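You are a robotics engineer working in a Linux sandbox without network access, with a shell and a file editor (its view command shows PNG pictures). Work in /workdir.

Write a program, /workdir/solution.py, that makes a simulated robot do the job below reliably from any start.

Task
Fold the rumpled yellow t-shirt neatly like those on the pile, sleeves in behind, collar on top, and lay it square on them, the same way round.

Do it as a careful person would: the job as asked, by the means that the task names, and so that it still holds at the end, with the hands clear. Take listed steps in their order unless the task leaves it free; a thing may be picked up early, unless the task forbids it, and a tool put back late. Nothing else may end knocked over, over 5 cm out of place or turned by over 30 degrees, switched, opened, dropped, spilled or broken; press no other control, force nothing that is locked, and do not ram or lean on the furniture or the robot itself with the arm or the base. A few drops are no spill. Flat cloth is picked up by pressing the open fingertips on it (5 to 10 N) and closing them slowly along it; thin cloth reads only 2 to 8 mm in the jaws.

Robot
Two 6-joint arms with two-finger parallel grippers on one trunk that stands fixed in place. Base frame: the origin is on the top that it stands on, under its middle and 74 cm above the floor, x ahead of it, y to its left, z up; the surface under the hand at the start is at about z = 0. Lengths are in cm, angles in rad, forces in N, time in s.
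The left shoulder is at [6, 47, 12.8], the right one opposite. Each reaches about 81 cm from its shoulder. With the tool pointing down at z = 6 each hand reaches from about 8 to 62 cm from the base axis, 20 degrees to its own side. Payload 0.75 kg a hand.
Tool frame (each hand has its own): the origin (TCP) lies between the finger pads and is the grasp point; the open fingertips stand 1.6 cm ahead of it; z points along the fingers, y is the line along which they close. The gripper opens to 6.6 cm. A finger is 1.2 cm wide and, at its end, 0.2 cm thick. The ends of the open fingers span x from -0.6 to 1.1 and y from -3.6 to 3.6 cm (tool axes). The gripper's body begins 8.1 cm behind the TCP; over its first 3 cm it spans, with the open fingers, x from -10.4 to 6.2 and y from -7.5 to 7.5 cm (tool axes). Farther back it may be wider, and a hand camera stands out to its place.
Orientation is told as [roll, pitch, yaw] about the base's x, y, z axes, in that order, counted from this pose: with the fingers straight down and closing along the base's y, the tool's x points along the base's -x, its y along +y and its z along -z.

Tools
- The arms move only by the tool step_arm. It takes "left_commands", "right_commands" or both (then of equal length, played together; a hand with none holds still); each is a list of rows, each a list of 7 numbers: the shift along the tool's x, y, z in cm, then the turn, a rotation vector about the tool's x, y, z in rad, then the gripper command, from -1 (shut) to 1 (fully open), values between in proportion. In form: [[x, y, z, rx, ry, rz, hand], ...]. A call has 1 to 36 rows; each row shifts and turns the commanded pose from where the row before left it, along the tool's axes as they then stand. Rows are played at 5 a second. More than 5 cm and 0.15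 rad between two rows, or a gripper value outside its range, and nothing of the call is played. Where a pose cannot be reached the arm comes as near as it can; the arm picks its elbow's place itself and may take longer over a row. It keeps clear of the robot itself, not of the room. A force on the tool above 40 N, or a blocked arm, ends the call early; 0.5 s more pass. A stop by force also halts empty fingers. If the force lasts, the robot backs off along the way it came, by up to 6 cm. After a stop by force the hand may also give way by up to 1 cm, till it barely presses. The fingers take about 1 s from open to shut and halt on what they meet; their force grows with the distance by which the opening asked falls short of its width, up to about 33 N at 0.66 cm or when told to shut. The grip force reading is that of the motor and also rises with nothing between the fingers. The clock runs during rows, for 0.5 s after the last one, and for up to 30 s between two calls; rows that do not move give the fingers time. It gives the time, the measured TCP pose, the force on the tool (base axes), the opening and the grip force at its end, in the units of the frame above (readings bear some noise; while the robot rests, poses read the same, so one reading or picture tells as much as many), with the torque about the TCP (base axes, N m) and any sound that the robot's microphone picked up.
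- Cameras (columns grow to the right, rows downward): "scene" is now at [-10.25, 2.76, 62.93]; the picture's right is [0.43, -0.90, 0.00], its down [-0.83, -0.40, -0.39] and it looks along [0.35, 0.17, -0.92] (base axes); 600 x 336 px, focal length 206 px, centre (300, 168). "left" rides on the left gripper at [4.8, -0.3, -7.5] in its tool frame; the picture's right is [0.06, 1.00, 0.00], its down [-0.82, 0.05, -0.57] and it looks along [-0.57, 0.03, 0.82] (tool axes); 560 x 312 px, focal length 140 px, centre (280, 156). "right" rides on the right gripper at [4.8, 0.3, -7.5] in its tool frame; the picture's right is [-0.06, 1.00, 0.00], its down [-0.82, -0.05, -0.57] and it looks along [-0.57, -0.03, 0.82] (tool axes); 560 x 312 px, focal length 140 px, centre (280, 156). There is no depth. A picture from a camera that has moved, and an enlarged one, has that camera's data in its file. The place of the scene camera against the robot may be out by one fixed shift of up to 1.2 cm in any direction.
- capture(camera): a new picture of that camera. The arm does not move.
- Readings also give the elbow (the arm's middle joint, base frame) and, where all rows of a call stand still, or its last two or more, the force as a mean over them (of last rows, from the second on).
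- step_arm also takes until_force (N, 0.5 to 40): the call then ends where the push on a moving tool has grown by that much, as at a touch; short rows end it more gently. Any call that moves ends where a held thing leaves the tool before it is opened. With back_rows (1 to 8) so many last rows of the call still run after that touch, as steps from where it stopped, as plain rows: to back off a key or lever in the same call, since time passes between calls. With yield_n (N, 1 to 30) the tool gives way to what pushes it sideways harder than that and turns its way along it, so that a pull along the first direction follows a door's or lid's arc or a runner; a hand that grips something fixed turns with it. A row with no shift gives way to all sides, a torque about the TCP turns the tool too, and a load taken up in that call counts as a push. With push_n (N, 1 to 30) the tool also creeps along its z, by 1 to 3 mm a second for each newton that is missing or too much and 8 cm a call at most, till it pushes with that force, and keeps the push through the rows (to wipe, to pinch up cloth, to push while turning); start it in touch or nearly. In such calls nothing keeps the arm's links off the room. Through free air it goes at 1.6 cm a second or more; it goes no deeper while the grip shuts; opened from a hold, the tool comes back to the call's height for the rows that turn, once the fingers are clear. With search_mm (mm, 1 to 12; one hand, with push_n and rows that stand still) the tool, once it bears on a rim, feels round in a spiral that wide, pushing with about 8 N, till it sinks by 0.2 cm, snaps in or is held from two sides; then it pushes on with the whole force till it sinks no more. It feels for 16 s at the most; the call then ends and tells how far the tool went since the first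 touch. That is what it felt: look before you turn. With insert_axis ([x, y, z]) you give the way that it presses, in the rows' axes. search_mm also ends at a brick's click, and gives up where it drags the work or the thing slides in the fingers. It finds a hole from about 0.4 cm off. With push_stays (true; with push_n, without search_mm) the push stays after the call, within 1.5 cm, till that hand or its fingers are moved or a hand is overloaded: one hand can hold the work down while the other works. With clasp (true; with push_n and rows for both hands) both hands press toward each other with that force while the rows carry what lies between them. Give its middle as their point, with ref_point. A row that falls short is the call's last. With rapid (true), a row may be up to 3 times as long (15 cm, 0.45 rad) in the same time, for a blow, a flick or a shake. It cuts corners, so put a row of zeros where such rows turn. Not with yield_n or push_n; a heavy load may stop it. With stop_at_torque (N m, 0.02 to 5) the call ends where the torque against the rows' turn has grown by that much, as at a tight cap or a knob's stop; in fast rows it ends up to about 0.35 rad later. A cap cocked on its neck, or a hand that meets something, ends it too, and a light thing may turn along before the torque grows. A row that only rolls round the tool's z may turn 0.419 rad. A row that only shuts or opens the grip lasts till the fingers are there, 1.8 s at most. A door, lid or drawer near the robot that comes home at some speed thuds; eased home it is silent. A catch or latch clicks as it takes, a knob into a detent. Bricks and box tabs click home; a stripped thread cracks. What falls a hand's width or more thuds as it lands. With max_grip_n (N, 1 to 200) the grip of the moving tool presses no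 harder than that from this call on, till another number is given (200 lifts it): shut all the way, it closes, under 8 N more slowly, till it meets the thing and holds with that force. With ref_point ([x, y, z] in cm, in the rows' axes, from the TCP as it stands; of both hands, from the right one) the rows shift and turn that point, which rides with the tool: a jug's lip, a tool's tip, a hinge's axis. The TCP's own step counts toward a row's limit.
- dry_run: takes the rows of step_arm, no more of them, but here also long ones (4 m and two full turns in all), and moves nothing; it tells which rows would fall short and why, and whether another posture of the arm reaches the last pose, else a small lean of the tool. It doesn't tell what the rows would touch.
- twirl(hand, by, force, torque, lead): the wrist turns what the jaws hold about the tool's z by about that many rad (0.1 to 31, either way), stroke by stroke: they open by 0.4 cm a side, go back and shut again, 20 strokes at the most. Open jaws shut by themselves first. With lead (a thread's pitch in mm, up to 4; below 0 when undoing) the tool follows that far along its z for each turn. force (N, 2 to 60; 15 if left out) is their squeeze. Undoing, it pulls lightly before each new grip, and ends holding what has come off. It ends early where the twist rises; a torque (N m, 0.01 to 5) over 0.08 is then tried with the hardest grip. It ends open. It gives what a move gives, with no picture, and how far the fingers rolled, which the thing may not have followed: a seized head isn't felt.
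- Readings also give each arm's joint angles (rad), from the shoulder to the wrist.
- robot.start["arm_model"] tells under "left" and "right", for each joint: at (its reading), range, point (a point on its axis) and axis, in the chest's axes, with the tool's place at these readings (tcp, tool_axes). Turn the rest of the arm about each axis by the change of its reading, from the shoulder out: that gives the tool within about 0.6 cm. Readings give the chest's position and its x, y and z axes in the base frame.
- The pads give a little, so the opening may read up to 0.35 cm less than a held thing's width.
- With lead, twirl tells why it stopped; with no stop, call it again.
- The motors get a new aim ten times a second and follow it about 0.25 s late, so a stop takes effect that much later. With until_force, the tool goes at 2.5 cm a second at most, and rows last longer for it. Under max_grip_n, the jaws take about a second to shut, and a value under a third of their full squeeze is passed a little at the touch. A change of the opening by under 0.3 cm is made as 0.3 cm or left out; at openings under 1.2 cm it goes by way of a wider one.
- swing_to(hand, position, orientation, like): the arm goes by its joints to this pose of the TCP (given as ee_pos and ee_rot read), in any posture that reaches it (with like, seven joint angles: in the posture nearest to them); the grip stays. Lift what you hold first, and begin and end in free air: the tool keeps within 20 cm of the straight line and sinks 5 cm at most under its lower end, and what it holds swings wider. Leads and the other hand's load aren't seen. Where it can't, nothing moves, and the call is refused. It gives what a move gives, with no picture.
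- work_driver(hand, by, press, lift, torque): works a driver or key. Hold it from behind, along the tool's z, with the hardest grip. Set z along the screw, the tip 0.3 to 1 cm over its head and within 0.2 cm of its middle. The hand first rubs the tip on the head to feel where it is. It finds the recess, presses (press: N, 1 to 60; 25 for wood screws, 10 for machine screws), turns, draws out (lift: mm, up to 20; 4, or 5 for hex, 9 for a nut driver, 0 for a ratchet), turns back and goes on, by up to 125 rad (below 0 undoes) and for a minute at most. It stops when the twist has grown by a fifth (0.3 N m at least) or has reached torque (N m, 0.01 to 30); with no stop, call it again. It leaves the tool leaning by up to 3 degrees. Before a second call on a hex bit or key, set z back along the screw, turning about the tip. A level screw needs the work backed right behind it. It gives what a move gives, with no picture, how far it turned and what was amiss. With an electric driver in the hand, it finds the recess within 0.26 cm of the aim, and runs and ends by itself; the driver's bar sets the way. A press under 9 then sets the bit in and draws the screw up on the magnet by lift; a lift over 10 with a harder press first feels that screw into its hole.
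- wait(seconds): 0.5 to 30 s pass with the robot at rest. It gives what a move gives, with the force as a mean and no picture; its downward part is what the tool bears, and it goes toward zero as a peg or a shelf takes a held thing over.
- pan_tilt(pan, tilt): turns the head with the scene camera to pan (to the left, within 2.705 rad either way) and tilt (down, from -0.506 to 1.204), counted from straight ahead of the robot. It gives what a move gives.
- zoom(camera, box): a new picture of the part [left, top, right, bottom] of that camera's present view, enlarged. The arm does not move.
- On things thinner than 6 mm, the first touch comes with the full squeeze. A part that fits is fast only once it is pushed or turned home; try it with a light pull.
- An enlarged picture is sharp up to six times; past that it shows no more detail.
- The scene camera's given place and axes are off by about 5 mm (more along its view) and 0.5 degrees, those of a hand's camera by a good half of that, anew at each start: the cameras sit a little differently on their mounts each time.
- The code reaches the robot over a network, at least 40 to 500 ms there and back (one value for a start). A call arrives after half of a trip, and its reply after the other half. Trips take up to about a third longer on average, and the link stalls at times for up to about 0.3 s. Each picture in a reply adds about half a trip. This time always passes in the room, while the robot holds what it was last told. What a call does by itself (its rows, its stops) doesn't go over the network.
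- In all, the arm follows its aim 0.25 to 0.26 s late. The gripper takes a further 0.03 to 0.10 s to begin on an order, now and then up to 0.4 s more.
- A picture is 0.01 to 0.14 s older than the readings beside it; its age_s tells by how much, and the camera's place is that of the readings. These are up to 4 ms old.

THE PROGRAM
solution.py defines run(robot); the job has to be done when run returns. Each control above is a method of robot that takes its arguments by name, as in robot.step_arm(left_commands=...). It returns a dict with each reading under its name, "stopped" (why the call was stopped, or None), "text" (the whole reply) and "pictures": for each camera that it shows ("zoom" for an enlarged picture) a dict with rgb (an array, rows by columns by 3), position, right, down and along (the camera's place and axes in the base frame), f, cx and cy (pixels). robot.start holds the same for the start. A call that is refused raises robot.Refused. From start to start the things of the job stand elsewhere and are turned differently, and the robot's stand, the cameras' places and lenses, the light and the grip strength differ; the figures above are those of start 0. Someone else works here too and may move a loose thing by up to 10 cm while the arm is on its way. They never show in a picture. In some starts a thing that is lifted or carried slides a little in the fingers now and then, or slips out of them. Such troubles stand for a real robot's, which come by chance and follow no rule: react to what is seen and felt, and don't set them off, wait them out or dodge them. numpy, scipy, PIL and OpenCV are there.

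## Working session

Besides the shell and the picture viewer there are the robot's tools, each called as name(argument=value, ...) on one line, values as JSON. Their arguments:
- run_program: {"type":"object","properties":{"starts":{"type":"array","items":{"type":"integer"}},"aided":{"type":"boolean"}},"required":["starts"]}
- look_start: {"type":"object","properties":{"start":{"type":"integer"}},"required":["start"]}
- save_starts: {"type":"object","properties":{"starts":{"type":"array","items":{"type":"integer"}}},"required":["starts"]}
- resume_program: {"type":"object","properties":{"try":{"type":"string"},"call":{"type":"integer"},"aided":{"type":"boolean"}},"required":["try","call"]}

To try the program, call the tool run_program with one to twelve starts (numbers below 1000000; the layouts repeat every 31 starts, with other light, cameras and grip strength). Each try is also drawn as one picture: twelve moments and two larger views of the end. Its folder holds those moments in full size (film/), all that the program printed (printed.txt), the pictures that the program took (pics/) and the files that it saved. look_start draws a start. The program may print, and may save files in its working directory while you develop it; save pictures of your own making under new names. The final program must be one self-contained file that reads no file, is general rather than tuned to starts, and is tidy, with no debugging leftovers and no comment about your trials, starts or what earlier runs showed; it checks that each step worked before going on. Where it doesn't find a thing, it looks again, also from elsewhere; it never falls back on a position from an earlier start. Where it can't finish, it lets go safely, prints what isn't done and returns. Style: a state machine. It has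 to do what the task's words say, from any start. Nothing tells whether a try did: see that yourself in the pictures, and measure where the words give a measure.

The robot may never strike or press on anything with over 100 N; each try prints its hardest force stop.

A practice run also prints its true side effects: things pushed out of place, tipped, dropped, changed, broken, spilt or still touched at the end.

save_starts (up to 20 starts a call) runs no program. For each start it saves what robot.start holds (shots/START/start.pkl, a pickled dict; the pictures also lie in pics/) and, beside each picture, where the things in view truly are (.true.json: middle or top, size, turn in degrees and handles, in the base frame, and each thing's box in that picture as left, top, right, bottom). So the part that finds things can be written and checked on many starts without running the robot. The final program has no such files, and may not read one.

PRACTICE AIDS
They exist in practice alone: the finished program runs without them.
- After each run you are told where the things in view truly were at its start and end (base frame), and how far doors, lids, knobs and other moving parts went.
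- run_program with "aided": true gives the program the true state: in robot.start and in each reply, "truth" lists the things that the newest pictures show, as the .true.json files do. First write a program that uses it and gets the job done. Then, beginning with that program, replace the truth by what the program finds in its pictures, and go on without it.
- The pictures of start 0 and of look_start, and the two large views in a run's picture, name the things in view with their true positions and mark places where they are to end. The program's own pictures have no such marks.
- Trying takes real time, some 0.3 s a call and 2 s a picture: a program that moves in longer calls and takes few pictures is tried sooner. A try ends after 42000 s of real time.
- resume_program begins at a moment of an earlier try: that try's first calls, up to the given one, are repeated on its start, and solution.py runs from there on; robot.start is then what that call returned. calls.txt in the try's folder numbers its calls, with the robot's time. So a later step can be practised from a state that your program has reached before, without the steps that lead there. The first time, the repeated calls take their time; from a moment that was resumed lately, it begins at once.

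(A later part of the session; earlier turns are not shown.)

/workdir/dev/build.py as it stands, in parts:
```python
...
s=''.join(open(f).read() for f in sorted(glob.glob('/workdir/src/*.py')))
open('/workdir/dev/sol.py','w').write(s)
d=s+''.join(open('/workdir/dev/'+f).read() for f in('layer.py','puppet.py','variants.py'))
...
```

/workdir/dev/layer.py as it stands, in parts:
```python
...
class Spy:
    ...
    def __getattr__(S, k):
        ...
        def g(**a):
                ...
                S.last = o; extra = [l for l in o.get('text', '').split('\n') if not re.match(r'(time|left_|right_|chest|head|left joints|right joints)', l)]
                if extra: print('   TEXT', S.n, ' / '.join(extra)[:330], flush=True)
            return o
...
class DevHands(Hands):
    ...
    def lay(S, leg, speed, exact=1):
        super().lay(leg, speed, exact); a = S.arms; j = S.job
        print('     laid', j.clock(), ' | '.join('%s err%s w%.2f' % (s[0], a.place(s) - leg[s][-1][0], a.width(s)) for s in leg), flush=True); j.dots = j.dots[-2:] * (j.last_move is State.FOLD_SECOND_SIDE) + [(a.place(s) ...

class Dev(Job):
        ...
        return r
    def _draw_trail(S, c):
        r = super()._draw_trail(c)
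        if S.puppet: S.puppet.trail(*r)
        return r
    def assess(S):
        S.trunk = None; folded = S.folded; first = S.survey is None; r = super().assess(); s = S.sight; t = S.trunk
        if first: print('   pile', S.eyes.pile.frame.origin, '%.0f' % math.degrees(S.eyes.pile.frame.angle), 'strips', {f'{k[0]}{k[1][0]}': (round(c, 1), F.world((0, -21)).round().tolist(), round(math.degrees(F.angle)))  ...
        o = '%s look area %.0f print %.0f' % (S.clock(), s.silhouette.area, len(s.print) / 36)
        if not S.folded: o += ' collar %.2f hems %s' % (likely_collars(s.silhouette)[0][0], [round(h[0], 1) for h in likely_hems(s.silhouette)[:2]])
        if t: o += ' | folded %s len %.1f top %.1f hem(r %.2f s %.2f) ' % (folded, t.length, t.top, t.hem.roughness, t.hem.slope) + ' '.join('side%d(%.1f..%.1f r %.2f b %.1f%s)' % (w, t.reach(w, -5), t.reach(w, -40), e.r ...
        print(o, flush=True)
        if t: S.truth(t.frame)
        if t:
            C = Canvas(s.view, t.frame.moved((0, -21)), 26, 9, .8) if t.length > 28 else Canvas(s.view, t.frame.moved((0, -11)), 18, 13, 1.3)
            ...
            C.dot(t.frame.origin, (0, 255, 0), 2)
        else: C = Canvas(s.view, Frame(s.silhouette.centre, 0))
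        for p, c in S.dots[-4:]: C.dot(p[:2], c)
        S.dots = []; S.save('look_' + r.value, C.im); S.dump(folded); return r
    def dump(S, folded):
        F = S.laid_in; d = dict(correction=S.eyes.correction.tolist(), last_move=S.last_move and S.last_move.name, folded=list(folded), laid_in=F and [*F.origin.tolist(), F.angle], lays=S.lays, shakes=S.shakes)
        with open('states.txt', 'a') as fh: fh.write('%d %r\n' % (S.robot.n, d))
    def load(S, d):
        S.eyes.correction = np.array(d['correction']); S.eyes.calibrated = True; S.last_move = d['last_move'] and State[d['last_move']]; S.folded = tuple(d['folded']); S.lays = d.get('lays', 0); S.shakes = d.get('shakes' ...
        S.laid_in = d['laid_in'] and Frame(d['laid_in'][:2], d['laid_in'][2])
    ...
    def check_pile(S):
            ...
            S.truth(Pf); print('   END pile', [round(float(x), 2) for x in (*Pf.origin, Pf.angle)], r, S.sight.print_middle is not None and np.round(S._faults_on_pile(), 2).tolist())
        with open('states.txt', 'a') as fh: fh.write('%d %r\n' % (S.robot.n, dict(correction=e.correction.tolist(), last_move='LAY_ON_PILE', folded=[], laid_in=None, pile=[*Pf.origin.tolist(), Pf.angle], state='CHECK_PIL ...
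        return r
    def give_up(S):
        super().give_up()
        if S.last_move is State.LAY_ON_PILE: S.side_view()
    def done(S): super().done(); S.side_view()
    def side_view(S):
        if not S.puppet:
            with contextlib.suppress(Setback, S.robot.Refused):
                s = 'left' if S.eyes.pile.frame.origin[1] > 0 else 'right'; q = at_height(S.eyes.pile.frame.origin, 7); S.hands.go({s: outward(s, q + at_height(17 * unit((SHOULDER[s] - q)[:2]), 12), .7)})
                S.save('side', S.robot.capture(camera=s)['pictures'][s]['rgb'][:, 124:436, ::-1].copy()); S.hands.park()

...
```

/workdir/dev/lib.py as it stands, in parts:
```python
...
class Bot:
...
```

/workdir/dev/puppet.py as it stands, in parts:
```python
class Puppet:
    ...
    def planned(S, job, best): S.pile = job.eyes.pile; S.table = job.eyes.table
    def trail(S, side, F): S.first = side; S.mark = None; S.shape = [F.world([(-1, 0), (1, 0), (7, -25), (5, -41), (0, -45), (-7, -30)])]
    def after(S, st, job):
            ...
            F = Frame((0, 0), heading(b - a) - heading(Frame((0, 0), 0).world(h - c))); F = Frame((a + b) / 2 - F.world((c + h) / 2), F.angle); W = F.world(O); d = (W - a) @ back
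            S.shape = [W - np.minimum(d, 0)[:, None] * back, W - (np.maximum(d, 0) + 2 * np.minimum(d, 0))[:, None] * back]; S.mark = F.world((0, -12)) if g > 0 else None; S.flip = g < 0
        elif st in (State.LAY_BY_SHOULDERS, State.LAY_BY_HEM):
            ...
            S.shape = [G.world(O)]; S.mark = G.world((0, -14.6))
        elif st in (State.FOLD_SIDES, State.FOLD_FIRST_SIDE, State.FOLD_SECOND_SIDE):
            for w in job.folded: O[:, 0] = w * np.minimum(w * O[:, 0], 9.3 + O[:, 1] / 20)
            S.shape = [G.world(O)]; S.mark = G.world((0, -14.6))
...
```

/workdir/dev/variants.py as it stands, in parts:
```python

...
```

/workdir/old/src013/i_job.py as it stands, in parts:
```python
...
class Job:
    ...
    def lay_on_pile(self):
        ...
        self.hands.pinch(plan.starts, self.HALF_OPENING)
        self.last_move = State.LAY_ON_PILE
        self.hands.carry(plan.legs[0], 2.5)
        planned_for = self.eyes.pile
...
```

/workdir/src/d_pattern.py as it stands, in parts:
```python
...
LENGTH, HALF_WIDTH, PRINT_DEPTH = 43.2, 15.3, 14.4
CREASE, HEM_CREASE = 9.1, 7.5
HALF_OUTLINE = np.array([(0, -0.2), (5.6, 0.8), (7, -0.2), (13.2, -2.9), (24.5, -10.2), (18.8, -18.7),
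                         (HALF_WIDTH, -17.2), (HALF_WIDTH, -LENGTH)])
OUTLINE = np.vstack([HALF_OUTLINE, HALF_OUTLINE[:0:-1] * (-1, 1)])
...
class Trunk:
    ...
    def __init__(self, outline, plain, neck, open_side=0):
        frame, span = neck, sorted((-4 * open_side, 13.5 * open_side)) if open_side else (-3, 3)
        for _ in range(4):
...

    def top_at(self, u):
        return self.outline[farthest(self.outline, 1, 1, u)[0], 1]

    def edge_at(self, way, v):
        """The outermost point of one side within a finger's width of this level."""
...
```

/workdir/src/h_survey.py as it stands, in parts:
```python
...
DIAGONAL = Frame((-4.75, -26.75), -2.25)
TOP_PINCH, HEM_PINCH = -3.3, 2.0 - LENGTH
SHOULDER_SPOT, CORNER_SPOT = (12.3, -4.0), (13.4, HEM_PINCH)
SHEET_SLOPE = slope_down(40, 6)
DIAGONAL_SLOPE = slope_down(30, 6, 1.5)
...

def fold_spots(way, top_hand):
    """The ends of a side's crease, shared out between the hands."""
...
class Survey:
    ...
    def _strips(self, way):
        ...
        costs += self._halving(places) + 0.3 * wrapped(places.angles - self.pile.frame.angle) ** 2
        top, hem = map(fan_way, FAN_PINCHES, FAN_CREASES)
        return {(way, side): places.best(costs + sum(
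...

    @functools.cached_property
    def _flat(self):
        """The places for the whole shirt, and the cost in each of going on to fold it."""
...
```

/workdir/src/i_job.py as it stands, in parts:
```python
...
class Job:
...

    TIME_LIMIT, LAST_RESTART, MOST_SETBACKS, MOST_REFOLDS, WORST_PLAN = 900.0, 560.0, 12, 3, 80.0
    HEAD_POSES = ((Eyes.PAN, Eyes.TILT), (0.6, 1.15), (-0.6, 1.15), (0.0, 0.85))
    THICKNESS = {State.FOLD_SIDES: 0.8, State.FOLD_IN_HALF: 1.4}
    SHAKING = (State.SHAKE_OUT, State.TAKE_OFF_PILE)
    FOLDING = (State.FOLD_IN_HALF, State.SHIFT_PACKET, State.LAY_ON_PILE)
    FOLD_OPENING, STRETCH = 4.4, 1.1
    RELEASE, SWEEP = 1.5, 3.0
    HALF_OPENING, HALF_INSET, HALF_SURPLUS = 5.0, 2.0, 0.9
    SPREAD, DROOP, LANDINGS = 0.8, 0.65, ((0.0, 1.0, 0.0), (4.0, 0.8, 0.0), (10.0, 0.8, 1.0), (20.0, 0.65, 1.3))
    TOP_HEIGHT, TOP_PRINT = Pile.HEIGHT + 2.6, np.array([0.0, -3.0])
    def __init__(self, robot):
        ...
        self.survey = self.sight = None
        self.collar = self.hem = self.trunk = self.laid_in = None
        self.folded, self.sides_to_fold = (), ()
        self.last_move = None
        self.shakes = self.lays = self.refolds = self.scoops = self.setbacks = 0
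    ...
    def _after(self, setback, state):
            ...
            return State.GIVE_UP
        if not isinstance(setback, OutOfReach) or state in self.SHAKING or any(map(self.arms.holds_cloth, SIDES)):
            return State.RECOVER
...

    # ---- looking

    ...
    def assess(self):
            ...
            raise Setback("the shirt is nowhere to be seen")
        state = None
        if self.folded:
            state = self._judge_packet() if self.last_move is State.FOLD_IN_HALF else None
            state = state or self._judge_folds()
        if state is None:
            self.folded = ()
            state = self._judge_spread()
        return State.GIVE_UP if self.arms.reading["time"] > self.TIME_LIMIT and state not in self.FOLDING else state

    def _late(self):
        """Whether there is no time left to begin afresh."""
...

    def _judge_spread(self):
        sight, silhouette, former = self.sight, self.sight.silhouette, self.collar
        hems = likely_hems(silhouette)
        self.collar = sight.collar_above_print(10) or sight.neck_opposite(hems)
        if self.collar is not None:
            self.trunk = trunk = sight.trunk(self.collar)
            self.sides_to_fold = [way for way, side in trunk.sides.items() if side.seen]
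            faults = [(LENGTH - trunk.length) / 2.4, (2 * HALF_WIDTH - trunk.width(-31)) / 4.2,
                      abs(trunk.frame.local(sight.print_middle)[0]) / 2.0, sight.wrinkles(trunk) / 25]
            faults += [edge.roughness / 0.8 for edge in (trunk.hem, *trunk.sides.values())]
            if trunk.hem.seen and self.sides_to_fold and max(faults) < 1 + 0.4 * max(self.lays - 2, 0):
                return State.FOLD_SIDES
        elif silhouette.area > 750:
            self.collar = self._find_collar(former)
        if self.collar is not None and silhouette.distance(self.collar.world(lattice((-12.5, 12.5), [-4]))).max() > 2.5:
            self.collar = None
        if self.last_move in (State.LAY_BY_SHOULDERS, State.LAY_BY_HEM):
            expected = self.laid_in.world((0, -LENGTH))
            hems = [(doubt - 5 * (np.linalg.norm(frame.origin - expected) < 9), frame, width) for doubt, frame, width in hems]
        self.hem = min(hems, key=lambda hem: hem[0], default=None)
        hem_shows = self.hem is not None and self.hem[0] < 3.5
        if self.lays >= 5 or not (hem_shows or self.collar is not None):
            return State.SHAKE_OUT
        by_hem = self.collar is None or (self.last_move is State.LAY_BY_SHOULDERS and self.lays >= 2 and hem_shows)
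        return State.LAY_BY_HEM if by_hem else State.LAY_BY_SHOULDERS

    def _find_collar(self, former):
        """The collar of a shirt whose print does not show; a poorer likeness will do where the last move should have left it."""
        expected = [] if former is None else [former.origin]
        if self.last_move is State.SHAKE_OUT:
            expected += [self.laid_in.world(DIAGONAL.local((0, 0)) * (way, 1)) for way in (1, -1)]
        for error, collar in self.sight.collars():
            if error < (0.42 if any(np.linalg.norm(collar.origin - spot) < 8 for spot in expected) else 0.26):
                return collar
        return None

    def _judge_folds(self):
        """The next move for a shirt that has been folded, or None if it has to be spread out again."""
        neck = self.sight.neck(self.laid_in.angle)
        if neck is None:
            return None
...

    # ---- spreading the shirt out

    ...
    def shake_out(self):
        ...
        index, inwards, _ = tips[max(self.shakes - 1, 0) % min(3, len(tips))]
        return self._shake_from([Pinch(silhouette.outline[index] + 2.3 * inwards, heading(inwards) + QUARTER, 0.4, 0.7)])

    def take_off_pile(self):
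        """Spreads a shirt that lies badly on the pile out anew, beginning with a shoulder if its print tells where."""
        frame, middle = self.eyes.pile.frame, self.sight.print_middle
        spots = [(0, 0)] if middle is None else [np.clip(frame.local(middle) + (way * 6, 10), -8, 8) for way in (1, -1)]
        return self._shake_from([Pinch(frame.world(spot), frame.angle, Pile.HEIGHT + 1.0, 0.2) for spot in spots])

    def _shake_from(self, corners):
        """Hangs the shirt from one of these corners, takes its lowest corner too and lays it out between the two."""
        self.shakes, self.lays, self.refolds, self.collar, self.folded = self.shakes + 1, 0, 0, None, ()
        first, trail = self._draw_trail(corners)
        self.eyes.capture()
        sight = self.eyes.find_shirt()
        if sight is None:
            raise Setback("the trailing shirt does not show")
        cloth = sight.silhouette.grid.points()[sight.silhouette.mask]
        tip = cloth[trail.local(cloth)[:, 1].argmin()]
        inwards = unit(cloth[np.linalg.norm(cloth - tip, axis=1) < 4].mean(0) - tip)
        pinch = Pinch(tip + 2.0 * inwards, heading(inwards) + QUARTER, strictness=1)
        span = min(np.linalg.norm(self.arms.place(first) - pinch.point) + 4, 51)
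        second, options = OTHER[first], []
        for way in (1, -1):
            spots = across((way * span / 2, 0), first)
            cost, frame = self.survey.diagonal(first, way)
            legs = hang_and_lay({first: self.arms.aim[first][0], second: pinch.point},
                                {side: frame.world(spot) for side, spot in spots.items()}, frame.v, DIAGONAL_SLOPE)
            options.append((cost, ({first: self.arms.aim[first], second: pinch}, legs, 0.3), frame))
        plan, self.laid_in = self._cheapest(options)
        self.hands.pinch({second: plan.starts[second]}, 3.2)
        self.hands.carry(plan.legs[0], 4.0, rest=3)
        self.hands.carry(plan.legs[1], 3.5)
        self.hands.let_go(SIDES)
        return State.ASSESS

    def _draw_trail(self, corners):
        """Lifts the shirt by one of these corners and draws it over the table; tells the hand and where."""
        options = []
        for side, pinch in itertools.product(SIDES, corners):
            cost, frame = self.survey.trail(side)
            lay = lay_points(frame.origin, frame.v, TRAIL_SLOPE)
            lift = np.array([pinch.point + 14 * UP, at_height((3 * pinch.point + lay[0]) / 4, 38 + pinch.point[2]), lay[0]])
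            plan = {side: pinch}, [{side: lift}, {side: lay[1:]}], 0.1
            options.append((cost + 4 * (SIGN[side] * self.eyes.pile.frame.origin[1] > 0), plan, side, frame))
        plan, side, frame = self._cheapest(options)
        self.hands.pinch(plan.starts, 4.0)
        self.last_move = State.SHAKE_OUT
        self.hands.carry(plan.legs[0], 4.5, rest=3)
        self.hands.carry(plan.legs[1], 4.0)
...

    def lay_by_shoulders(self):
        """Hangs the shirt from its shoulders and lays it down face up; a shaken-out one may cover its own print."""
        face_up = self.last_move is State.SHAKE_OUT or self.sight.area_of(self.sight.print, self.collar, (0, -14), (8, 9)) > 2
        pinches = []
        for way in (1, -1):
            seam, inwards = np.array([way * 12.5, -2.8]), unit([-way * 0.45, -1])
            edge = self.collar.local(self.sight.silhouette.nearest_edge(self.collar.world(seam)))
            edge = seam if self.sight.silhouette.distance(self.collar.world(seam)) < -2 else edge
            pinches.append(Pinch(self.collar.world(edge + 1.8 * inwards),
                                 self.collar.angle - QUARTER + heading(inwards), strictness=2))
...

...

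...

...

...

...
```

View /workdir/view/a.png

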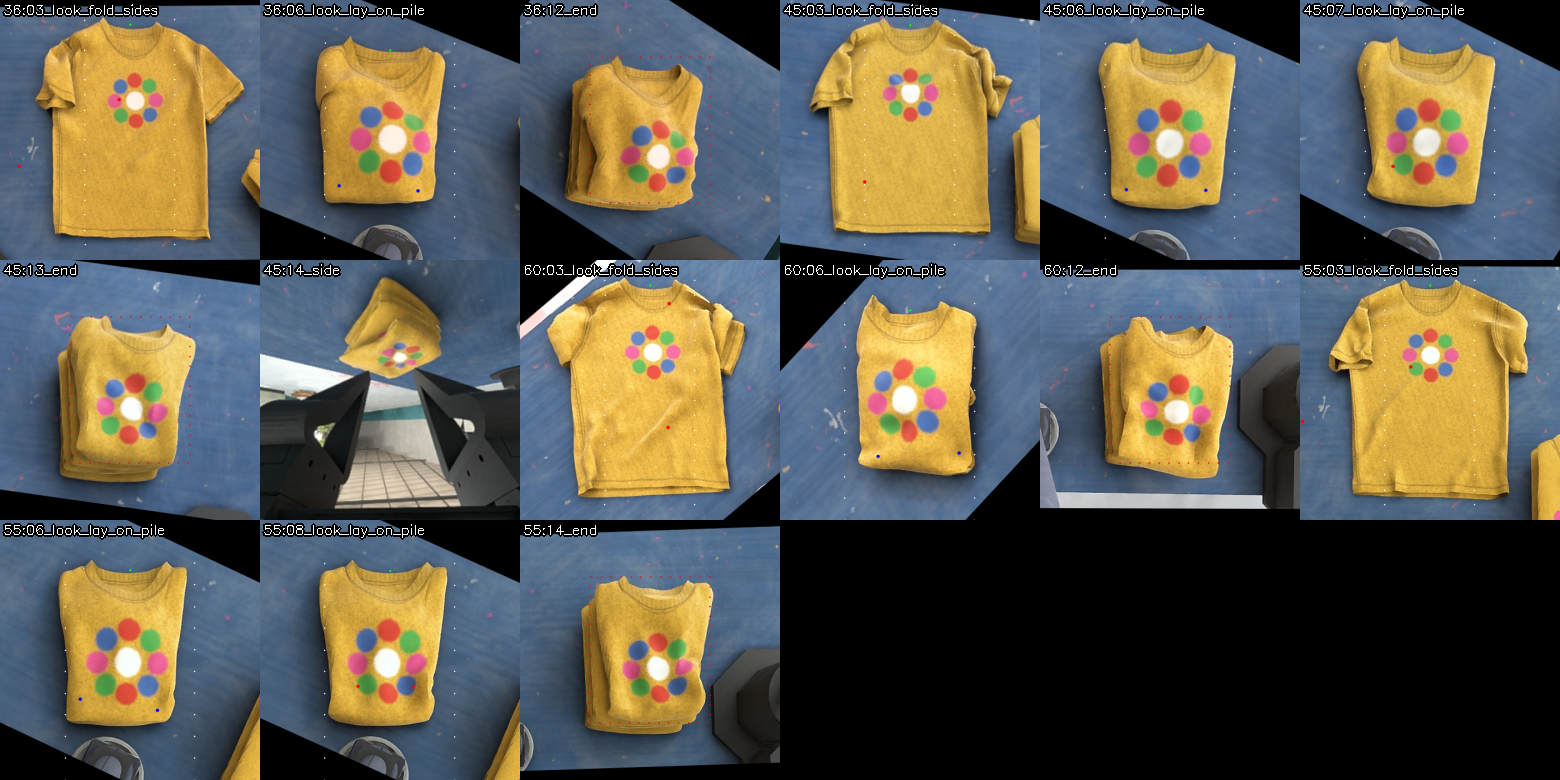

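```bash
cd /workdir; cat > /tmp/e5.py <<'E'
import sys; sys.path.insert(0,'/workdir/dev')
from ed import *
f='src/i_job.py'
between(f,"    SHAKING = (","    FOLD_OPENING",'''    FOLDED = (State.FOLD_SIDES, State.FOLD_IN_HALF)
    FINISHING = (State.FOLD_IN_HALF, State.SHIFT_PACKET, State.LAY_ON_PILE)
    INSTEAD = {State.LAY_BY_SHOULDERS: State.SHAKE_OUT, State.LAY_BY_HEM: State.SHAKE_OUT,
               State.FOLD_SIDES: State.LAY_BY_SHOULDERS, State.FOLD_IN_HALF: State.FOLD_SIDES,
               State.SHIFT_PACKET: State.LAY_BY_SHOULDERS, State.LAY_ON_PILE: State.LAY_BY_SHOULDERS}
    SHORTEST_DIAGONAL = 39.5
''')
between(f,"        self.collar = self.hem = self.trunk","        self.last_move = None",'''        self.collar = self.hem = self.trunk = self.laid_in = None
        self.face_up, self.sides_to_fold = False, {}
''')
between(f,"        if not isinstance(setback, OutOfReach)","    # ---- looking",'''        if isinstance(setback, OutOfReach) and not any(map(self.arms.holds_cloth, SIDES)):
            return self.INSTEAD.get(state, State.RECOVER)
        return State.RECOVER

''')
between(f,"        state = None\n        if self.folded:","    def _late",'''        state = self._judge_packet() if self.last_move is State.FOLD_IN_HALF else None
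        if state is None and self.last_move in self.FOLDED:
            state = self._judge_strip()
        state = state or self._judge_spread()
        return State.GIVE_UP if self.arms.reading["time"] > self.TIME_LIMIT and state not in self.FINISHING else state

''')
between(f,"    def _judge_spread","    # ---- spreading the shirt out",'''    def _judge_spread(self):
        """The next move for a shirt that is not folded: folding, if one of its sides lies straight, else spreading."""
        sight, former, hems = self.sight, self.collar, likely_hems(self.sight.silhouette)
        self.collar = sight.collar_above_print(10) or sight.front_collar() or sight.neck_opposite(hems)
        self.face_up = self.collar is not None
        if self.face_up and sight.print_middle is not None:
            self.sides_to_fold = self._straight_sides()
            if self.sides_to_fold:
                return State.FOLD_SIDES
        elif not self.face_up and sight.silhouette.area > 750:
            self.collar = self._find_collar(former)
            self.face_up = self.collar is not None and sight.area_of(sight.print, self.collar, (0, -14), (8, 9)) > 2
        self.hem = self._find_hem(hems)
        if self.lays >= 5 or (self.collar is None and self.hem is None):
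            return State.SHAKE_OUT
        hem_next = self.last_move is State.LAY_BY_SHOULDERS and self.hem is not None and self.survey.suits_hem()
        return State.LAY_BY_HEM if self.collar is None or hem_next else State.LAY_BY_SHOULDERS

    def _straight_sides(self):
        """The sides along which the shirt lies smooth and at its full length, each with its fault and its trunk."""
        sight, found = self.sight, {}
        for way in (1, -1):
            trunk = sight.trunk(self.collar, way)
            side, hem = trunk.sides[way], trunk.hem
            fault = max((LENGTH - trunk.length) / 2.4, side.roughness / 0.8, abs(side.slope) / 0.2, hem.roughness / 0.8,
                        abs(hem.slope) / 0.2, abs(trunk.frame.local(sight.print_middle)[0]) / 2.0, sight.wrinkles(trunk) / 25,
                        (sight.silhouette.distance(trunk.frame.world((way * 10.5, -4))) + 2.5) / 2.0)
            if side.seen and hem.seen and fault < 1 + 0.3 * max(self.lays - 1, 0):
                found[way] = fault, trunk
        return found

    def _find_collar(self, former):
        """The collar by its outline alone; a poorer likeness will do where the last move should have left it."""
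        expected = [] if former is None else [former.origin]
        if self.last_move is State.SHAKE_OUT:
            expected += [self.laid_in.world(on_diagonal((0, 0), way)) for way in (1, -1)]
        for error, collar in self.sight.collars():
            if error < (0.42 if any(np.linalg.norm(collar.origin - spot) < 8 for spot in expected) else 0.26):
                return collar
        return None

    def _find_hem(self, hems):
        """The frame and width of the likeliest hem, or None; a poorer one will do where the last move should have left it."""
        expected = {State.LAY_BY_SHOULDERS: -LENGTH, State.LAY_BY_HEM: -LENGTH, State.SHAKE_OUT: -31}.get(self.last_move)
        if expected is not None:
            spot = self.laid_in.world((0, expected))
            hems = [(doubt - 5 * (np.linalg.norm(frame.origin - spot) < 9), frame, width) for doubt, frame, width in hems]
        doubt, *hem = min(hems, key=cost_of, default=[math.inf])
        return hem if doubt < 3.5 else None

    def _folded_trunk(self):
        """Finds the trunk of a shirt that lies about as it was folded; tells whether it did."""
        neck = self.sight.neck(self.laid_in.angle)
        if neck is not None:
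            self.trunk = self.sight.trunk(neck)
            self.collar, self.face_up = self.trunk.frame, True
        return neck is not None

    def _judge_strip(self):
        """The next move for a shirt whose sides have been folded, or None if it has to be spread out again."""
        if not self._folded_trunk() or self.trunk.length < 39 or self.trunk.hem.roughness > 1.5:
            return None
        trunk = self.trunk
        faults = {way: max(abs(trunk.reach(way, -5) - CREASE) / 2.1, abs(trunk.reach(way, -40) - HEM_CREASE) / 3.0,
                           trunk.sides[way].bulge / 1.7) for way in (1, -1)}
        self.sides_to_fold = {way: (fault, trunk) for way, fault in faults.items() if fault < 1}
        worst = max(*faults.values(), abs(trunk.width(-5) - 2 * Pile.HALF_SIZE[0]) / 2.0, (trunk.width(-40) - 2 * CREASE) / 1.5,
                    abs(trunk.reach(1, -5) - trunk.reach(-1, -5)) / 3.8, self.sight.wrinkles(trunk) / 45)
        if worst < 1 + 0.1 * self.refolds + 0.5 * self._late():
            return State.FOLD_IN_HALF
        return State.FOLD_SIDES if self.sides_to_fold and self.refolds < self.MOST_REFOLDS else None

    def _judge_packet(self):
        """The next move if the shirt lies folded in half and fit for the pile, else None."""
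        if not self._folded_trunk():
            return None
        trunk = self.trunk
        faults = [abs(trunk.top + trunk.length - 2 * Pile.HALF_SIZE[1]) / 2.6, abs(trunk.hem.slope) / 0.15]
        faults += [abs(trunk.width(-4) - 2 * Pile.HALF_SIZE[0]) / 2.4, abs(trunk.width(-18) - 2 * Pile.HALF_SIZE[0]) / 3.0]
        faults += [side.bulge / 1.4 for side in trunk.sides.values()]
        if max(faults) > 1 + self._late() or self.scoops >= 4:
            return None
        stay, = self.survey.packet(trunk.frame, self._inside_creases(GRIP_FROM_FOLD - trunk.length, 0), np.zeros((1, 2)))
        cramped = min(map(cost_of, self._shifts().values())) < stay
        return State.SHIFT_PACKET if cramped and self.scoops < 2 else State.LAY_ON_PILE

''')
between(f,"    def take_off_pile","    def _draw_trail",'''    def take_off_pile(self):
        """Spreads a shirt that lies badly on the pile out anew, by its shoulders if its print tells where they are."""
        frame, middle = self.eyes.pile.frame, self.sight.print_middle
        self.lays = 0
        if middle is None or np.abs(frame.local(middle) - self.TOP_PRINT).max() > 4:
            return self._shake_from(Pinch(frame.origin if middle is None else middle, frame.angle, self.TOP_HEIGHT - 1, 0.2))
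        self.collar = self.sight.fit_print(frame.angle)[0].moved((0, PRINT_DEPTH - 2))
        pinches = [Pinch(self.collar.world(NECK_SPOT * (way, 1)), self.collar.angle, Pile.HEIGHT + 1.0, 1) for way in (1, -1)]
        return self._lay_sheet(State.LAY_BY_SHOULDERS, pinches, True, NECK_SPOT[0] + 0.6)

    def _shake_from(self, corner):
        """Hangs the shirt from this corner, takes its lowest corner too and lays it out between the two.

        Corners that lie less than a diagonal apart are the two cuffs; it is then hung from the second one first.
        """
        self.shakes, self.lays, self.refolds, self.collar = self.shakes + 1, 0, 0, None
        for cuff in (-1, 1):
            first, trail = self._draw_trail(corner, cuff)
            corner = self._far_end(trail)
            span = min(np.linalg.norm(self.arms.place(first) - corner.point) + 4, 51)
            if span > self.SHORTEST_DIAGONAL or cuff == 1:
                break
            self.hands.let_go([first])
            self.hands.park()
        second, options = OTHER[first], []
        for way in (1, -1):
            spots = across((way * span / 2, 0), first)
            cost, frame = self.survey.diagonal(first, way, cuff)
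            legs = hang_and_lay({first: self.arms.aim[first][0], second: corner.point},
                                {side: frame.world(spot) for side, spot in spots.items()}, frame.v, DIAGONAL_SLOPE)
            options.append((cost, ({first: self.arms.aim[first], second: corner}, legs, 0.3), frame))
        plan, self.laid_in = self._cheapest(options)
        self.hands.pinch({second: plan.starts[second]}, 3.2)
        self.hands.carry(plan.legs[0], 4.0, rest=3)
        self.hands.carry(plan.legs[1], 3.5)
        self.hands.let_go(SIDES)
        return State.ASSESS

    def _far_end(self, trail):
        """The pinch at the far end of the trailing shirt."""
        self.eyes.capture()
        sight = self.eyes.find_shirt()
        if sight is None:
            raise Setback("the trailing shirt does not show")
        cloth = sight.silhouette.grid.points()[sight.silhouette.mask]
        tip = cloth[trail.local(cloth)[:, 1].argmin()]
        inwards = unit(cloth[np.linalg.norm(cloth - tip, axis=1) < 4].mean(0) - tip)
        return Pinch(tip + 2.0 * inwards, heading(inwards) + QUARTER, strictness=1)

''')
sub(f,"return self._shake_from([Pinch(silhouette.outline[index] + 2.3 * inwards, heading(inwards) + QUARTER, 0.4, 0.7)])","return self._shake_from(Pinch(silhouette.outline[index] + 2.3 * inwards, heading(inwards) + QUARTER, 0.4, 0.7))")
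sub(f,'''    def _draw_trail(self, corners):
        """Lifts the shirt by one of these corners and draws it over the table; tells the hand and where."""
        options = []
        for side, pinch in itertools.product(SIDES, corners):
            cost, frame = self.survey.trail(side)''','''    def _draw_trail(self, pinch, cuff):
        """Lifts the shirt by a pinch, presumably on this cuff, and draws it over the table; tells the hand and where."""
        options = []
        for side in SIDES:
            cost, frame = self.survey.trail(side, cuff)''')
sub(f,'''        plan, side, frame = self._cheapest(options)
        self.hands.pinch(plan.starts, 4.0)
        self.last_move = State.SHAKE_OUT
''','''        plan, side, frame = self._cheapest(options)
        self.hands.pinch(plan.starts, 4.0)
        self.last_move, self.laid_in = State.SHAKE_OUT, frame
''')
between(f,"    def lay_by_shoulders","        plan, frame = self._cheapest(options)\n        self.hands.pinch(plan.starts, *(",'''    def lay_by_shoulders(self):
        """Hangs the shirt from its shoulders and lays it down face up; one that is tucked in is pinched near the neck."""
        collar, silhouette, pinches = self.collar, self.sight.silhouette, []
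        for way in (1, -1):
            seam, inwards = np.array([way * 12.5, -2.8]), unit([-way * 0.45, -1])
            outside = silhouette.distance(collar.world(seam))
            edge = seam if outside < -2 else collar.local(silhouette.nearest_edge(collar.world(seam)))
            spot = NECK_SPOT * (way, 1) if outside > 3.3 or self.last_move in self.FOLDED else edge + 1.8 * inwards
            pinches.append(Pinch(collar.world(spot), collar.angle - QUARTER + heading(inwards), strictness=2))
        half_span = min(np.linalg.norm(pinches[0].point - pinches[1].point) / 2 + 0.9, SHOULDER_SPOT[0])
        return self._lay_sheet(State.LAY_BY_SHOULDERS, pinches, self.face_up, half_span)

    def lay_by_hem(self):
        """Hangs the shirt from the corners of its hem and lays it down face up."""
        frame, width = self.hem
        face_up = self.sight.area_of(self.sight.print, frame, (0, LENGTH - PRINT_DEPTH), (9, 9)) > 10
        pinches = [Pinch(frame.world((way * (width / 2 - 2.3), 1.7)), frame.angle, strictness=3) for way in (1, -1)]
        return self._lay_sheet(State.LAY_BY_HEM, pinches, face_up, min(width / 2 - 0.8, CORNER_SPOT[0]))

    def _lay_sheet(self, move, pinches, face_up, half_span):
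        """Lifts the shirt by two pinches, the first on its right as it lies, and draws it out over the table."""
        spot, way = (SHOULDER_SPOT, 1) if move is State.LAY_BY_SHOULDERS else (CORNER_SPOT, -1)
        options = []
        for hand in SIDES:
            starts = dict(zip((hand, OTHER[hand]), pinches if face_up else pinches[::-1]))
            points = {side: pinch.point for side, pinch in starts.items()}
            cost, frame = self.survey.sheet(spot, hand)
            cost += pair_cost({side: point[:2] for side, point in points.items()})
            ends = {side: frame.world(end) for side, end in across((half_span, spot[1]), hand).items()}
            options.append((cost, (starts, hang_and_lay(points, ends, way * frame.v, SHEET_SLOPE), 0.7), frame))
''')
sub(f,"        self.last_move, self.laid_in, self.lays = move, frame, self.lays + 1\n","        self.last_move, self.laid_in, self.lays, self.refolds = move, frame, self.lays + 1, 0\n")
between(f,"    def _crease_ends","            top, hem = map(fan_way",'''    def fold_sides(self):
        """Hangs the shirt from the crease of one side and lays it down to and fro, so that both sides come to lie under it."""
        options = []
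        for (way, top_hand), (cost, frame) in self.survey.strips.items():
            if way not in self.sides_to_fold:
                continue
            fault, trunk = self.sides_to_fold[way]
            hands, offsets = (top_hand, OTHER[top_hand]), np.array(FAN_PINCHES)
            if trunk.open_side:
                offsets[1] -= np.clip(HALF_WIDTH - trunk.reach(way, -40), 0, 2)
            else:
                offsets = np.minimum(offsets, trunk.reach(way, np.array([-5, -40])) - 1.2)
            spots = trunk.crease_ends(way, *offsets)
''')
sub(f,'''            options.append((cost + pair_cost({side: point[:2] for side, point in points.items()}), (pinches, legs, 3.0), way, frame, hands[1]))''',
'''            cost += 6 * fault ** 2 + pair_cost({side: point[:2] for side, point in points.items()})
            options.append((cost, (pinches, legs, 3.0), way, frame, hands[1]))''')
sub(f,"        self.last_move, self.folded, self.laid_in = State.FOLD_SIDES, (way, -way), frame\n","        self.refolds += self.last_move in self.FOLDED\n        self.last_move, self.laid_in = State.FOLD_SIDES, frame\n")
sub(f,"        self.last_move, self.folded = State.LAY_ON_PILE, ()\n","        self.last_move = State.LAY_ON_PILE\n")
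sub(f,"level = (trunk.length - trunk.top) / 2 + grip_level\n","level = (trunk.length - trunk.top) / 2 + grip_level + self.OVERRUN\n")
sub(f,"    SPREAD, DROOP, LANDINGS = 0.8, 0.65, ((","    SPREAD, DROOP, OVERRUN = 0.8, 0.65, 0.6\n    LANDINGS = ((")
sub(f,"MOST_REFOLDS, WORST_PLAN = 900.0, 560.0, 12, 3, 80.0","MOST_REFOLDS, WORST_PLAN = 900.0, 560.0, 12, 2, 80.0")

f='src/d_pattern.py'
sub(f,"        frame, span = neck, sorted(","        self.open_side = open_side\n        frame, span = neck, sorted(")
between(f,"    def top_at","    def edge_at",'''    def crease_ends(self, way, top, hem):
        """Where to pinch a crease that lies so far out at the shoulder and at the hem."""
        shoulder = self.outline[farthest(self.outline, 1, 1, way * top)[0], 1] - 2.0
        return (np.array([way * top, np.clip(shoulder, TOP_PINCH - 1.5, TOP_PINCH + 0.8)]),
                np.array([way * hem, self.hem.at(way * hem) + 3.0]))

''')
sub(f,"CREASE, HEM_CREASE = 9.1, 7.5\n","CREASE, HEM_CREASE = 9.1, 7.5\nTOP_PINCH, HEM_PINCH = -3.3, 2.0 - LENGTH\n")
f='src/h_survey.py'
sub(f,"TOP_PINCH, HEM_PINCH = -3.3, 2.0 - LENGTH\nSHOULDER_SPOT, CORNER_SPOT = (12.3, -4.0), (13.4, HEM_PINCH)\n","NECK_SPOT, SHOULDER_SPOT, CORNER_SPOT = np.array([6.6, -2.8]), (12.3, -4.0), (13.4, HEM_PINCH)\n")
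sub(f,"def fold_spots(way",'''def on_diagonal(points, way):
    """Where points of the shirt come to lie when it is laid out from its left cuff, held on this side, and its right corner."""
    local = DIAGONAL.local(points)
    return np.stack([way * local[..., 0], -np.abs(local[..., 1])], -1)


def fold_spots(way''')
between(f,"    @functools.cache\n    def diagonal",None,'''    def suits_hem(self):
        """Whether laying the shirt by its hem is not much more awkward here than by its shoulders."""
        hem, shoulders = (min(self.sheet(spot, hand)[0] for hand in SIDES) for spot in (CORNER_SPOT, SHOULDER_SPOT))
        return hem < shoulders + 15

    @functools.cache
    def diagonal(self, first, way, cuff):
        """Where to lay the shirt out between its left (-1) or right cuff, in the first hand on this side, and its far corner."""
        places = Places.free_for(self.floor, on_diagonal(BODY[DIAGONAL.local(BODY)[:, 1] < 1], way), on_diagonal(SLEEVES, way))
        later = np.minimum(*(self.sheet(SHOULDER_SPOT, hand)[0] + places.pair(
            {side: on_diagonal(spot * (-cuff, 1), way) for side, spot in across(SHOULDER_SPOT, hand).items()}) for hand in SIDES))
        later += places.firm(*on_diagonal(lattice((-12, 0, 12), [-2]), way))
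        if way == cuff:
            later += 10 + min(self.sheet(CORNER_SPOT, hand)[0] for hand in SIDES) - min(self.strips.values(), key=cost_of)[0]
        return places.best(later + places.lay(across((way * 24, 0), first), (0, 1), DIAGONAL_SLOPE))

    @functools.cache
    def trail(self, side, cuff):
        """Where one hand draws the shirt out by this cuff, so that the other hand reaches its far end."""
        places = Places.free_for(self.floor, lattice((-6, 0, 6), np.arange(-48, -5, 4)), lattice([0], (-4, 0)))
        costs = sum(places.pair({side: (0, 0), OTHER[side]: (0, v)}) + places.firm((0, v)) for v in (-48, -38))
        costs += reach_cost(side, places.world((0, -TRAIL_SLOPE[0, 0])), TRAIL_SLOPE[0, 1])
        costs += min(self.diagonal(side, way, cuff)[0] for way in (1, -1))
        return places.best(costs + 4 * (1 - np.cos(places.angles - SIGN[side] * math.pi / 4)))
''')

f='dev/layer.py'
sub(f,"if extra: print('   TEXT'","extra = [l for l in extra if 'so far' not in l]\n                if extra: print('   TEXT'")
sub(f,"j.dots = j.dots[-2:] * (j.last_move is State.FOLD_SECOND_SIDE) + [","j.dots = [")
sub(f,'''    def _draw_trail(S, c):
        r = super()._draw_trail(c)
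        if S.puppet: S.puppet.trail(*r)
        return r
''','''    def _draw_trail(S, c, cuff):
        r = super()._draw_trail(c, cuff)
        if S.puppet: S.puppet.trail(*r, cuff)
        return r
    def _far_end(S, trail):
        p = super()._far_end(trail); print('   far end', [round(float(np.linalg.norm(S.arms.place(s) - p.point) + 4), 1) for s in SIDES if S.arms.holds_cloth(s)], S.clock()); S.truth(trail); return p
    def _straight_sides(S):
        r = super()._straight_sides(); s = S.sight
        for w in (1, -1):
            t = s.trunk(S.collar, w); e = t.sides[w]
            print('     side %d: %s len %.1f side(r %.2f s %.2f%s) hem(r %.2f s %.2f%s) print %.1f wr %.0f shoulder %.1f' % (w, '%.2f' % r[w][0] if w in r else 'no', t.length, e.roughness, e.slope, '' if e.seen else ' unseen', t.hem.roughness, t.hem.slope, '' if t.hem.seen else ' unseen', t.frame.local(s.print_middle)[0], s.wrinkles(t), s.silhouette.distance(t.frame.world((w * 10.5, -4)))))
        return r
''')
between(f,"    def assess(S):","        if first: print",'''    def assess(S):
        S.trunk = None; first = S.survey is None; r = super().assess(); s = S.sight; t = S.trunk
''')
between(f,"        if not S.folded: o +=","        print(o, flush=True)",'''        if not t: o += ' collar %.2f %s hems %s' % (likely_collars(s.silhouette)[0][0], 'none' if S.collar is None else 'up' if S.face_up else 'down', [round(h[0], 1) for h in likely_hems(s.silhouette)[:2]])
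        if t: o += ' | len %.1f top %.1f hem(r %.2f s %.2f) ' % (t.length, t.top, t.hem.roughness, t.hem.slope) + ' '.join('side%d(%.1f..%.1f r %.2f b %.1f%s)' % (w, t.reach(w, -5), t.reach(w, 3 - t.length), e.roughness, e.bulge, '' if e.seen else ' unseen') for w, e in t.sides.items()) + ' print %s wr %.0f' % (t.frame.local(s.print_middle), s.wrinkles(t))
''')
sub(f,"        if t: S.truth(t.frame)\n","        if t or S.collar: S.truth(t.frame if t else S.collar)\n")
sub(f,"        else: C = Canvas(s.view, Frame(s.silhouette.centre, 0))\n","""        else:
            C = Canvas(s.view, Frame(s.silhouette.centre, S.collar.angle if S.collar else 0))
            if S.collar: C.dot(S.collar.world([(0, 0), (0, -3), (12.5, -2.8), (-12.5, -2.8)]), (0, 255, 0), 2)
""")
sub(f,"S.dump(folded); return r","S.dump(); return r")
sub(f,"def dump(S, folded):","def dump(S):")
sub(f," folded=list(folded),","")
sub(f," S.folded = tuple(d['folded']);","")
sub(f," folded=[],","")
between(f,"    def give_up(S):","\n\ndef run(robot)",'''    def done(S):
        super().done()
        if S.V.get('after') and not S.puppet:
            try: getattr(S, S.V['after'])()
            except (Setback, S.robot.Refused) as e: print('   after:', e)
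''')
f='dev/puppet.py'
sub(f,"    def trail(S, side, F): S.first = side; S.mark = None; S.shape = [F.world([(-1, 0), (1, 0), (7, -25), (5, -41), (0, -45), (-7, -30)])]",
"    def trail(S, side, F, cuff): S.first = side; S.cuff = cuff; S.mark = None; k = .78 if cuff < 0 and S.pile.frame.v[0] < 0 else 1; S.shape = [F.world(np.array([(-1, 0), (1, 0), (7, -25), (5, -41), (0, -45), (-7, -30)]) * k)]")
sub(f,"S.mark = F.world((0, -12)) if g > 0 else None; S.flip = g < 0","S.flip = g == S.cuff; S.mark = None if S.flip else F.world((0, -12))")
sub(f,"elif st in (State.FOLD_SIDES, State.FOLD_FIRST_SIDE, State.FOLD_SECOND_SIDE):\n            for w in job.folded:","elif st is State.FOLD_SIDES:\n            for w in (1, -1):")
open(P('dev/variants.py'),'w').write('''

BASE = dict(air=0, verbose=1, TIME_LIMIT=300, LAST_RESTART=240, MOST_SETBACKS=3)
VAR = {}
''')
E
python /tmp/e5.py && python dev/build.py && dev/allfake.sh 0,1,2,3,4,5,7,8,9,10,11,12,13,14,15,16,17,18,19,21,23,24,25,26,27,28,29,30
```

```text
 0 |sh 30+3 20+1 |ls 19+4 (35,22,150) |fan 15+12 -1,(33,20,15),right |half 0+5 |shift 2+2 |pile 0+12 |DONE 
 1 |sh 57+1 58+0 57+1 |ls 45+3 (26,-15,-120) |fan 13+0 1,(16,-15,-112),left |half 0+5 |pile 0+18 |DONE 
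 2 |sh 10+0 10+1 |ls 8+1 (37,14,0) |fan 4+2 1,(35,15,15),right |half 0+3 |pile 0+15 |DONE 
 3 |sh 31+1 28+0 28+1 |ls 23+3 (30,-15,-128) |fan 4+1 1,(18,-15,-120),left |half 0+5 |pile 0+20 |DONE 
 4 |sh 12+0 12+0 |ls 8+1 (37,14,0) |fan 5+3 1,(35,15,7),right |half 0+2 |pile 0+14 |DONE 
 5 |sh 8+0 8+0 |ls 6+1 (37,12,0) |fan 3+2 1,(33,15,22),right |half 0+2 |pile 0+11 |DONE 
 7 |sh 5+0 5+1 |ls 4+2 (37,4,-30) |fan 2+1 1,(33,-0,-45),left |half 0+2 |pile 0+22 |DONE 
 8 |sh 8+0 8+0 |ls 7+1 (37,8,0) |fan 3+4 -1,(33,14,22),right |half 0+3 |pile 0+18 |DONE 
 9 |sh 7+0 6+0 |ls 5+1 (37,8,7) |fan 2+2 -1,(33,12,22),right |half 0+2 |pile 0+10 |DONE 
10 |sh 81+1 84+4 76+2 |ls 66+2 (28,-18,-135) |fan 45+1 1,(20,-17,-128),left |half 0+5 |shift 9+2 |shift 3+2 |pile 0+13 |DONE 
11 |sh 16+0 16+1 |ls 14+2 (37,16,0) |fan 6+3 1,(33,19,15),right |half 0+2 |pile 0+10 |DONE 
12 |sh 7+0 7+0 |ls 4+1 (37,8,0) |fan 2+4 -1,(33,10,15),right |half 0+2 |pile 0+15 |DONE 
13 |sh 3+0 3+1 |ls 3+1 (37,2,0) |fan 2+2 -1,(33,12,22),right |half 0+2 |pile 0+18 |DONE 
14 |sh 8+0 7+0 |ls 5+1 (37,8,7) |fan 2+2 -1,(33,12,22),right |half 0+2 |pile 0+12 |DONE 
15 |sh 4+0 4+0 |ls 4+1 (37,6,0) |fan 2+3 -1,(33,12,22),right |half 0+3 |pile 0+12 |DONE 
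16 |sh 3+0 3+0 |ls 2+1 (37,2,0) |fan 2+2 -1,(33,10,15),right |half 0+2 |pile 0+32 |DONE 
17 |sh 4+0 4+1 |ls 3+1 (37,4,0) |fan 2+2 -1,(33,10,15),right |half 0+2 |pile 0+33 |DONE 
18 |sh 59+1 61+0 60+1 |ls 51+5 (24,-11,-105) |fan 17+0 1,(16,-13,-105),left |half 0+4 |pile 0+41 |DONE 
19 |sh 6+0 5+1 |ls 4+2 (29,12,172) |fan 2+3 -1,(32,-3,-53),left |half 0+2 |pile 0+17 |DONE 
21 |sh 10+0 9+1 |ls 7+2 (31,12,150) |fan 4+3 -1,(31,16,30),right |half 0+4 |pile 0+11 |DONE 
23 |sh 194+1 194+0 213+4 |ls 173+4 (17,-22,-7) |fan 119+15 -1,(15,-17,172),right |half 0+7 |pile 0+12 |DONE 
24 |sh 4+0 4+0 |ls 3+1 (37,6,0) |fan 2+3 -1,(33,12,22),right |half 0+2 |pile 0+13 |DONE 
25 |sh 7+0 7+0 |ls 6+1 (35,12,0) |fan 2+2 1,(33,13,22),right |half 0+2 |pile 0+10 |DONE 
26 |sh 6+0 6+1 |ls 5+2 (35,4,-38) |fan 2+1 1,(33,-0,-45),left |half 0+2 |pile 0+15 |DONE 
27 |sh 5+0 5+0 |ls 4+1 (37,6,0) |fan 2+3 -1,(33,12,22),right |half 0+3 |pile 0+13 |DONE 
28 |sh 16+0 16+0 |ls 13+2 (37,16,0) |fan 5+2 1,(33,17,15),right |half 0+2 |pile 0+14 |DONE 
29 |sh 4+0 4+1 |ls 3+2 (33,2,-38) |fan 2+1 1,(33,-2,-45),left |half 0+3 |pile 0+16 |DONE 
30 |sh 11+0 11+0 |ls 8+1 (33,16,7) |fan 4+2 1,(33,17,22),right |half 0+3 |pile 0+18 |DONE 
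```

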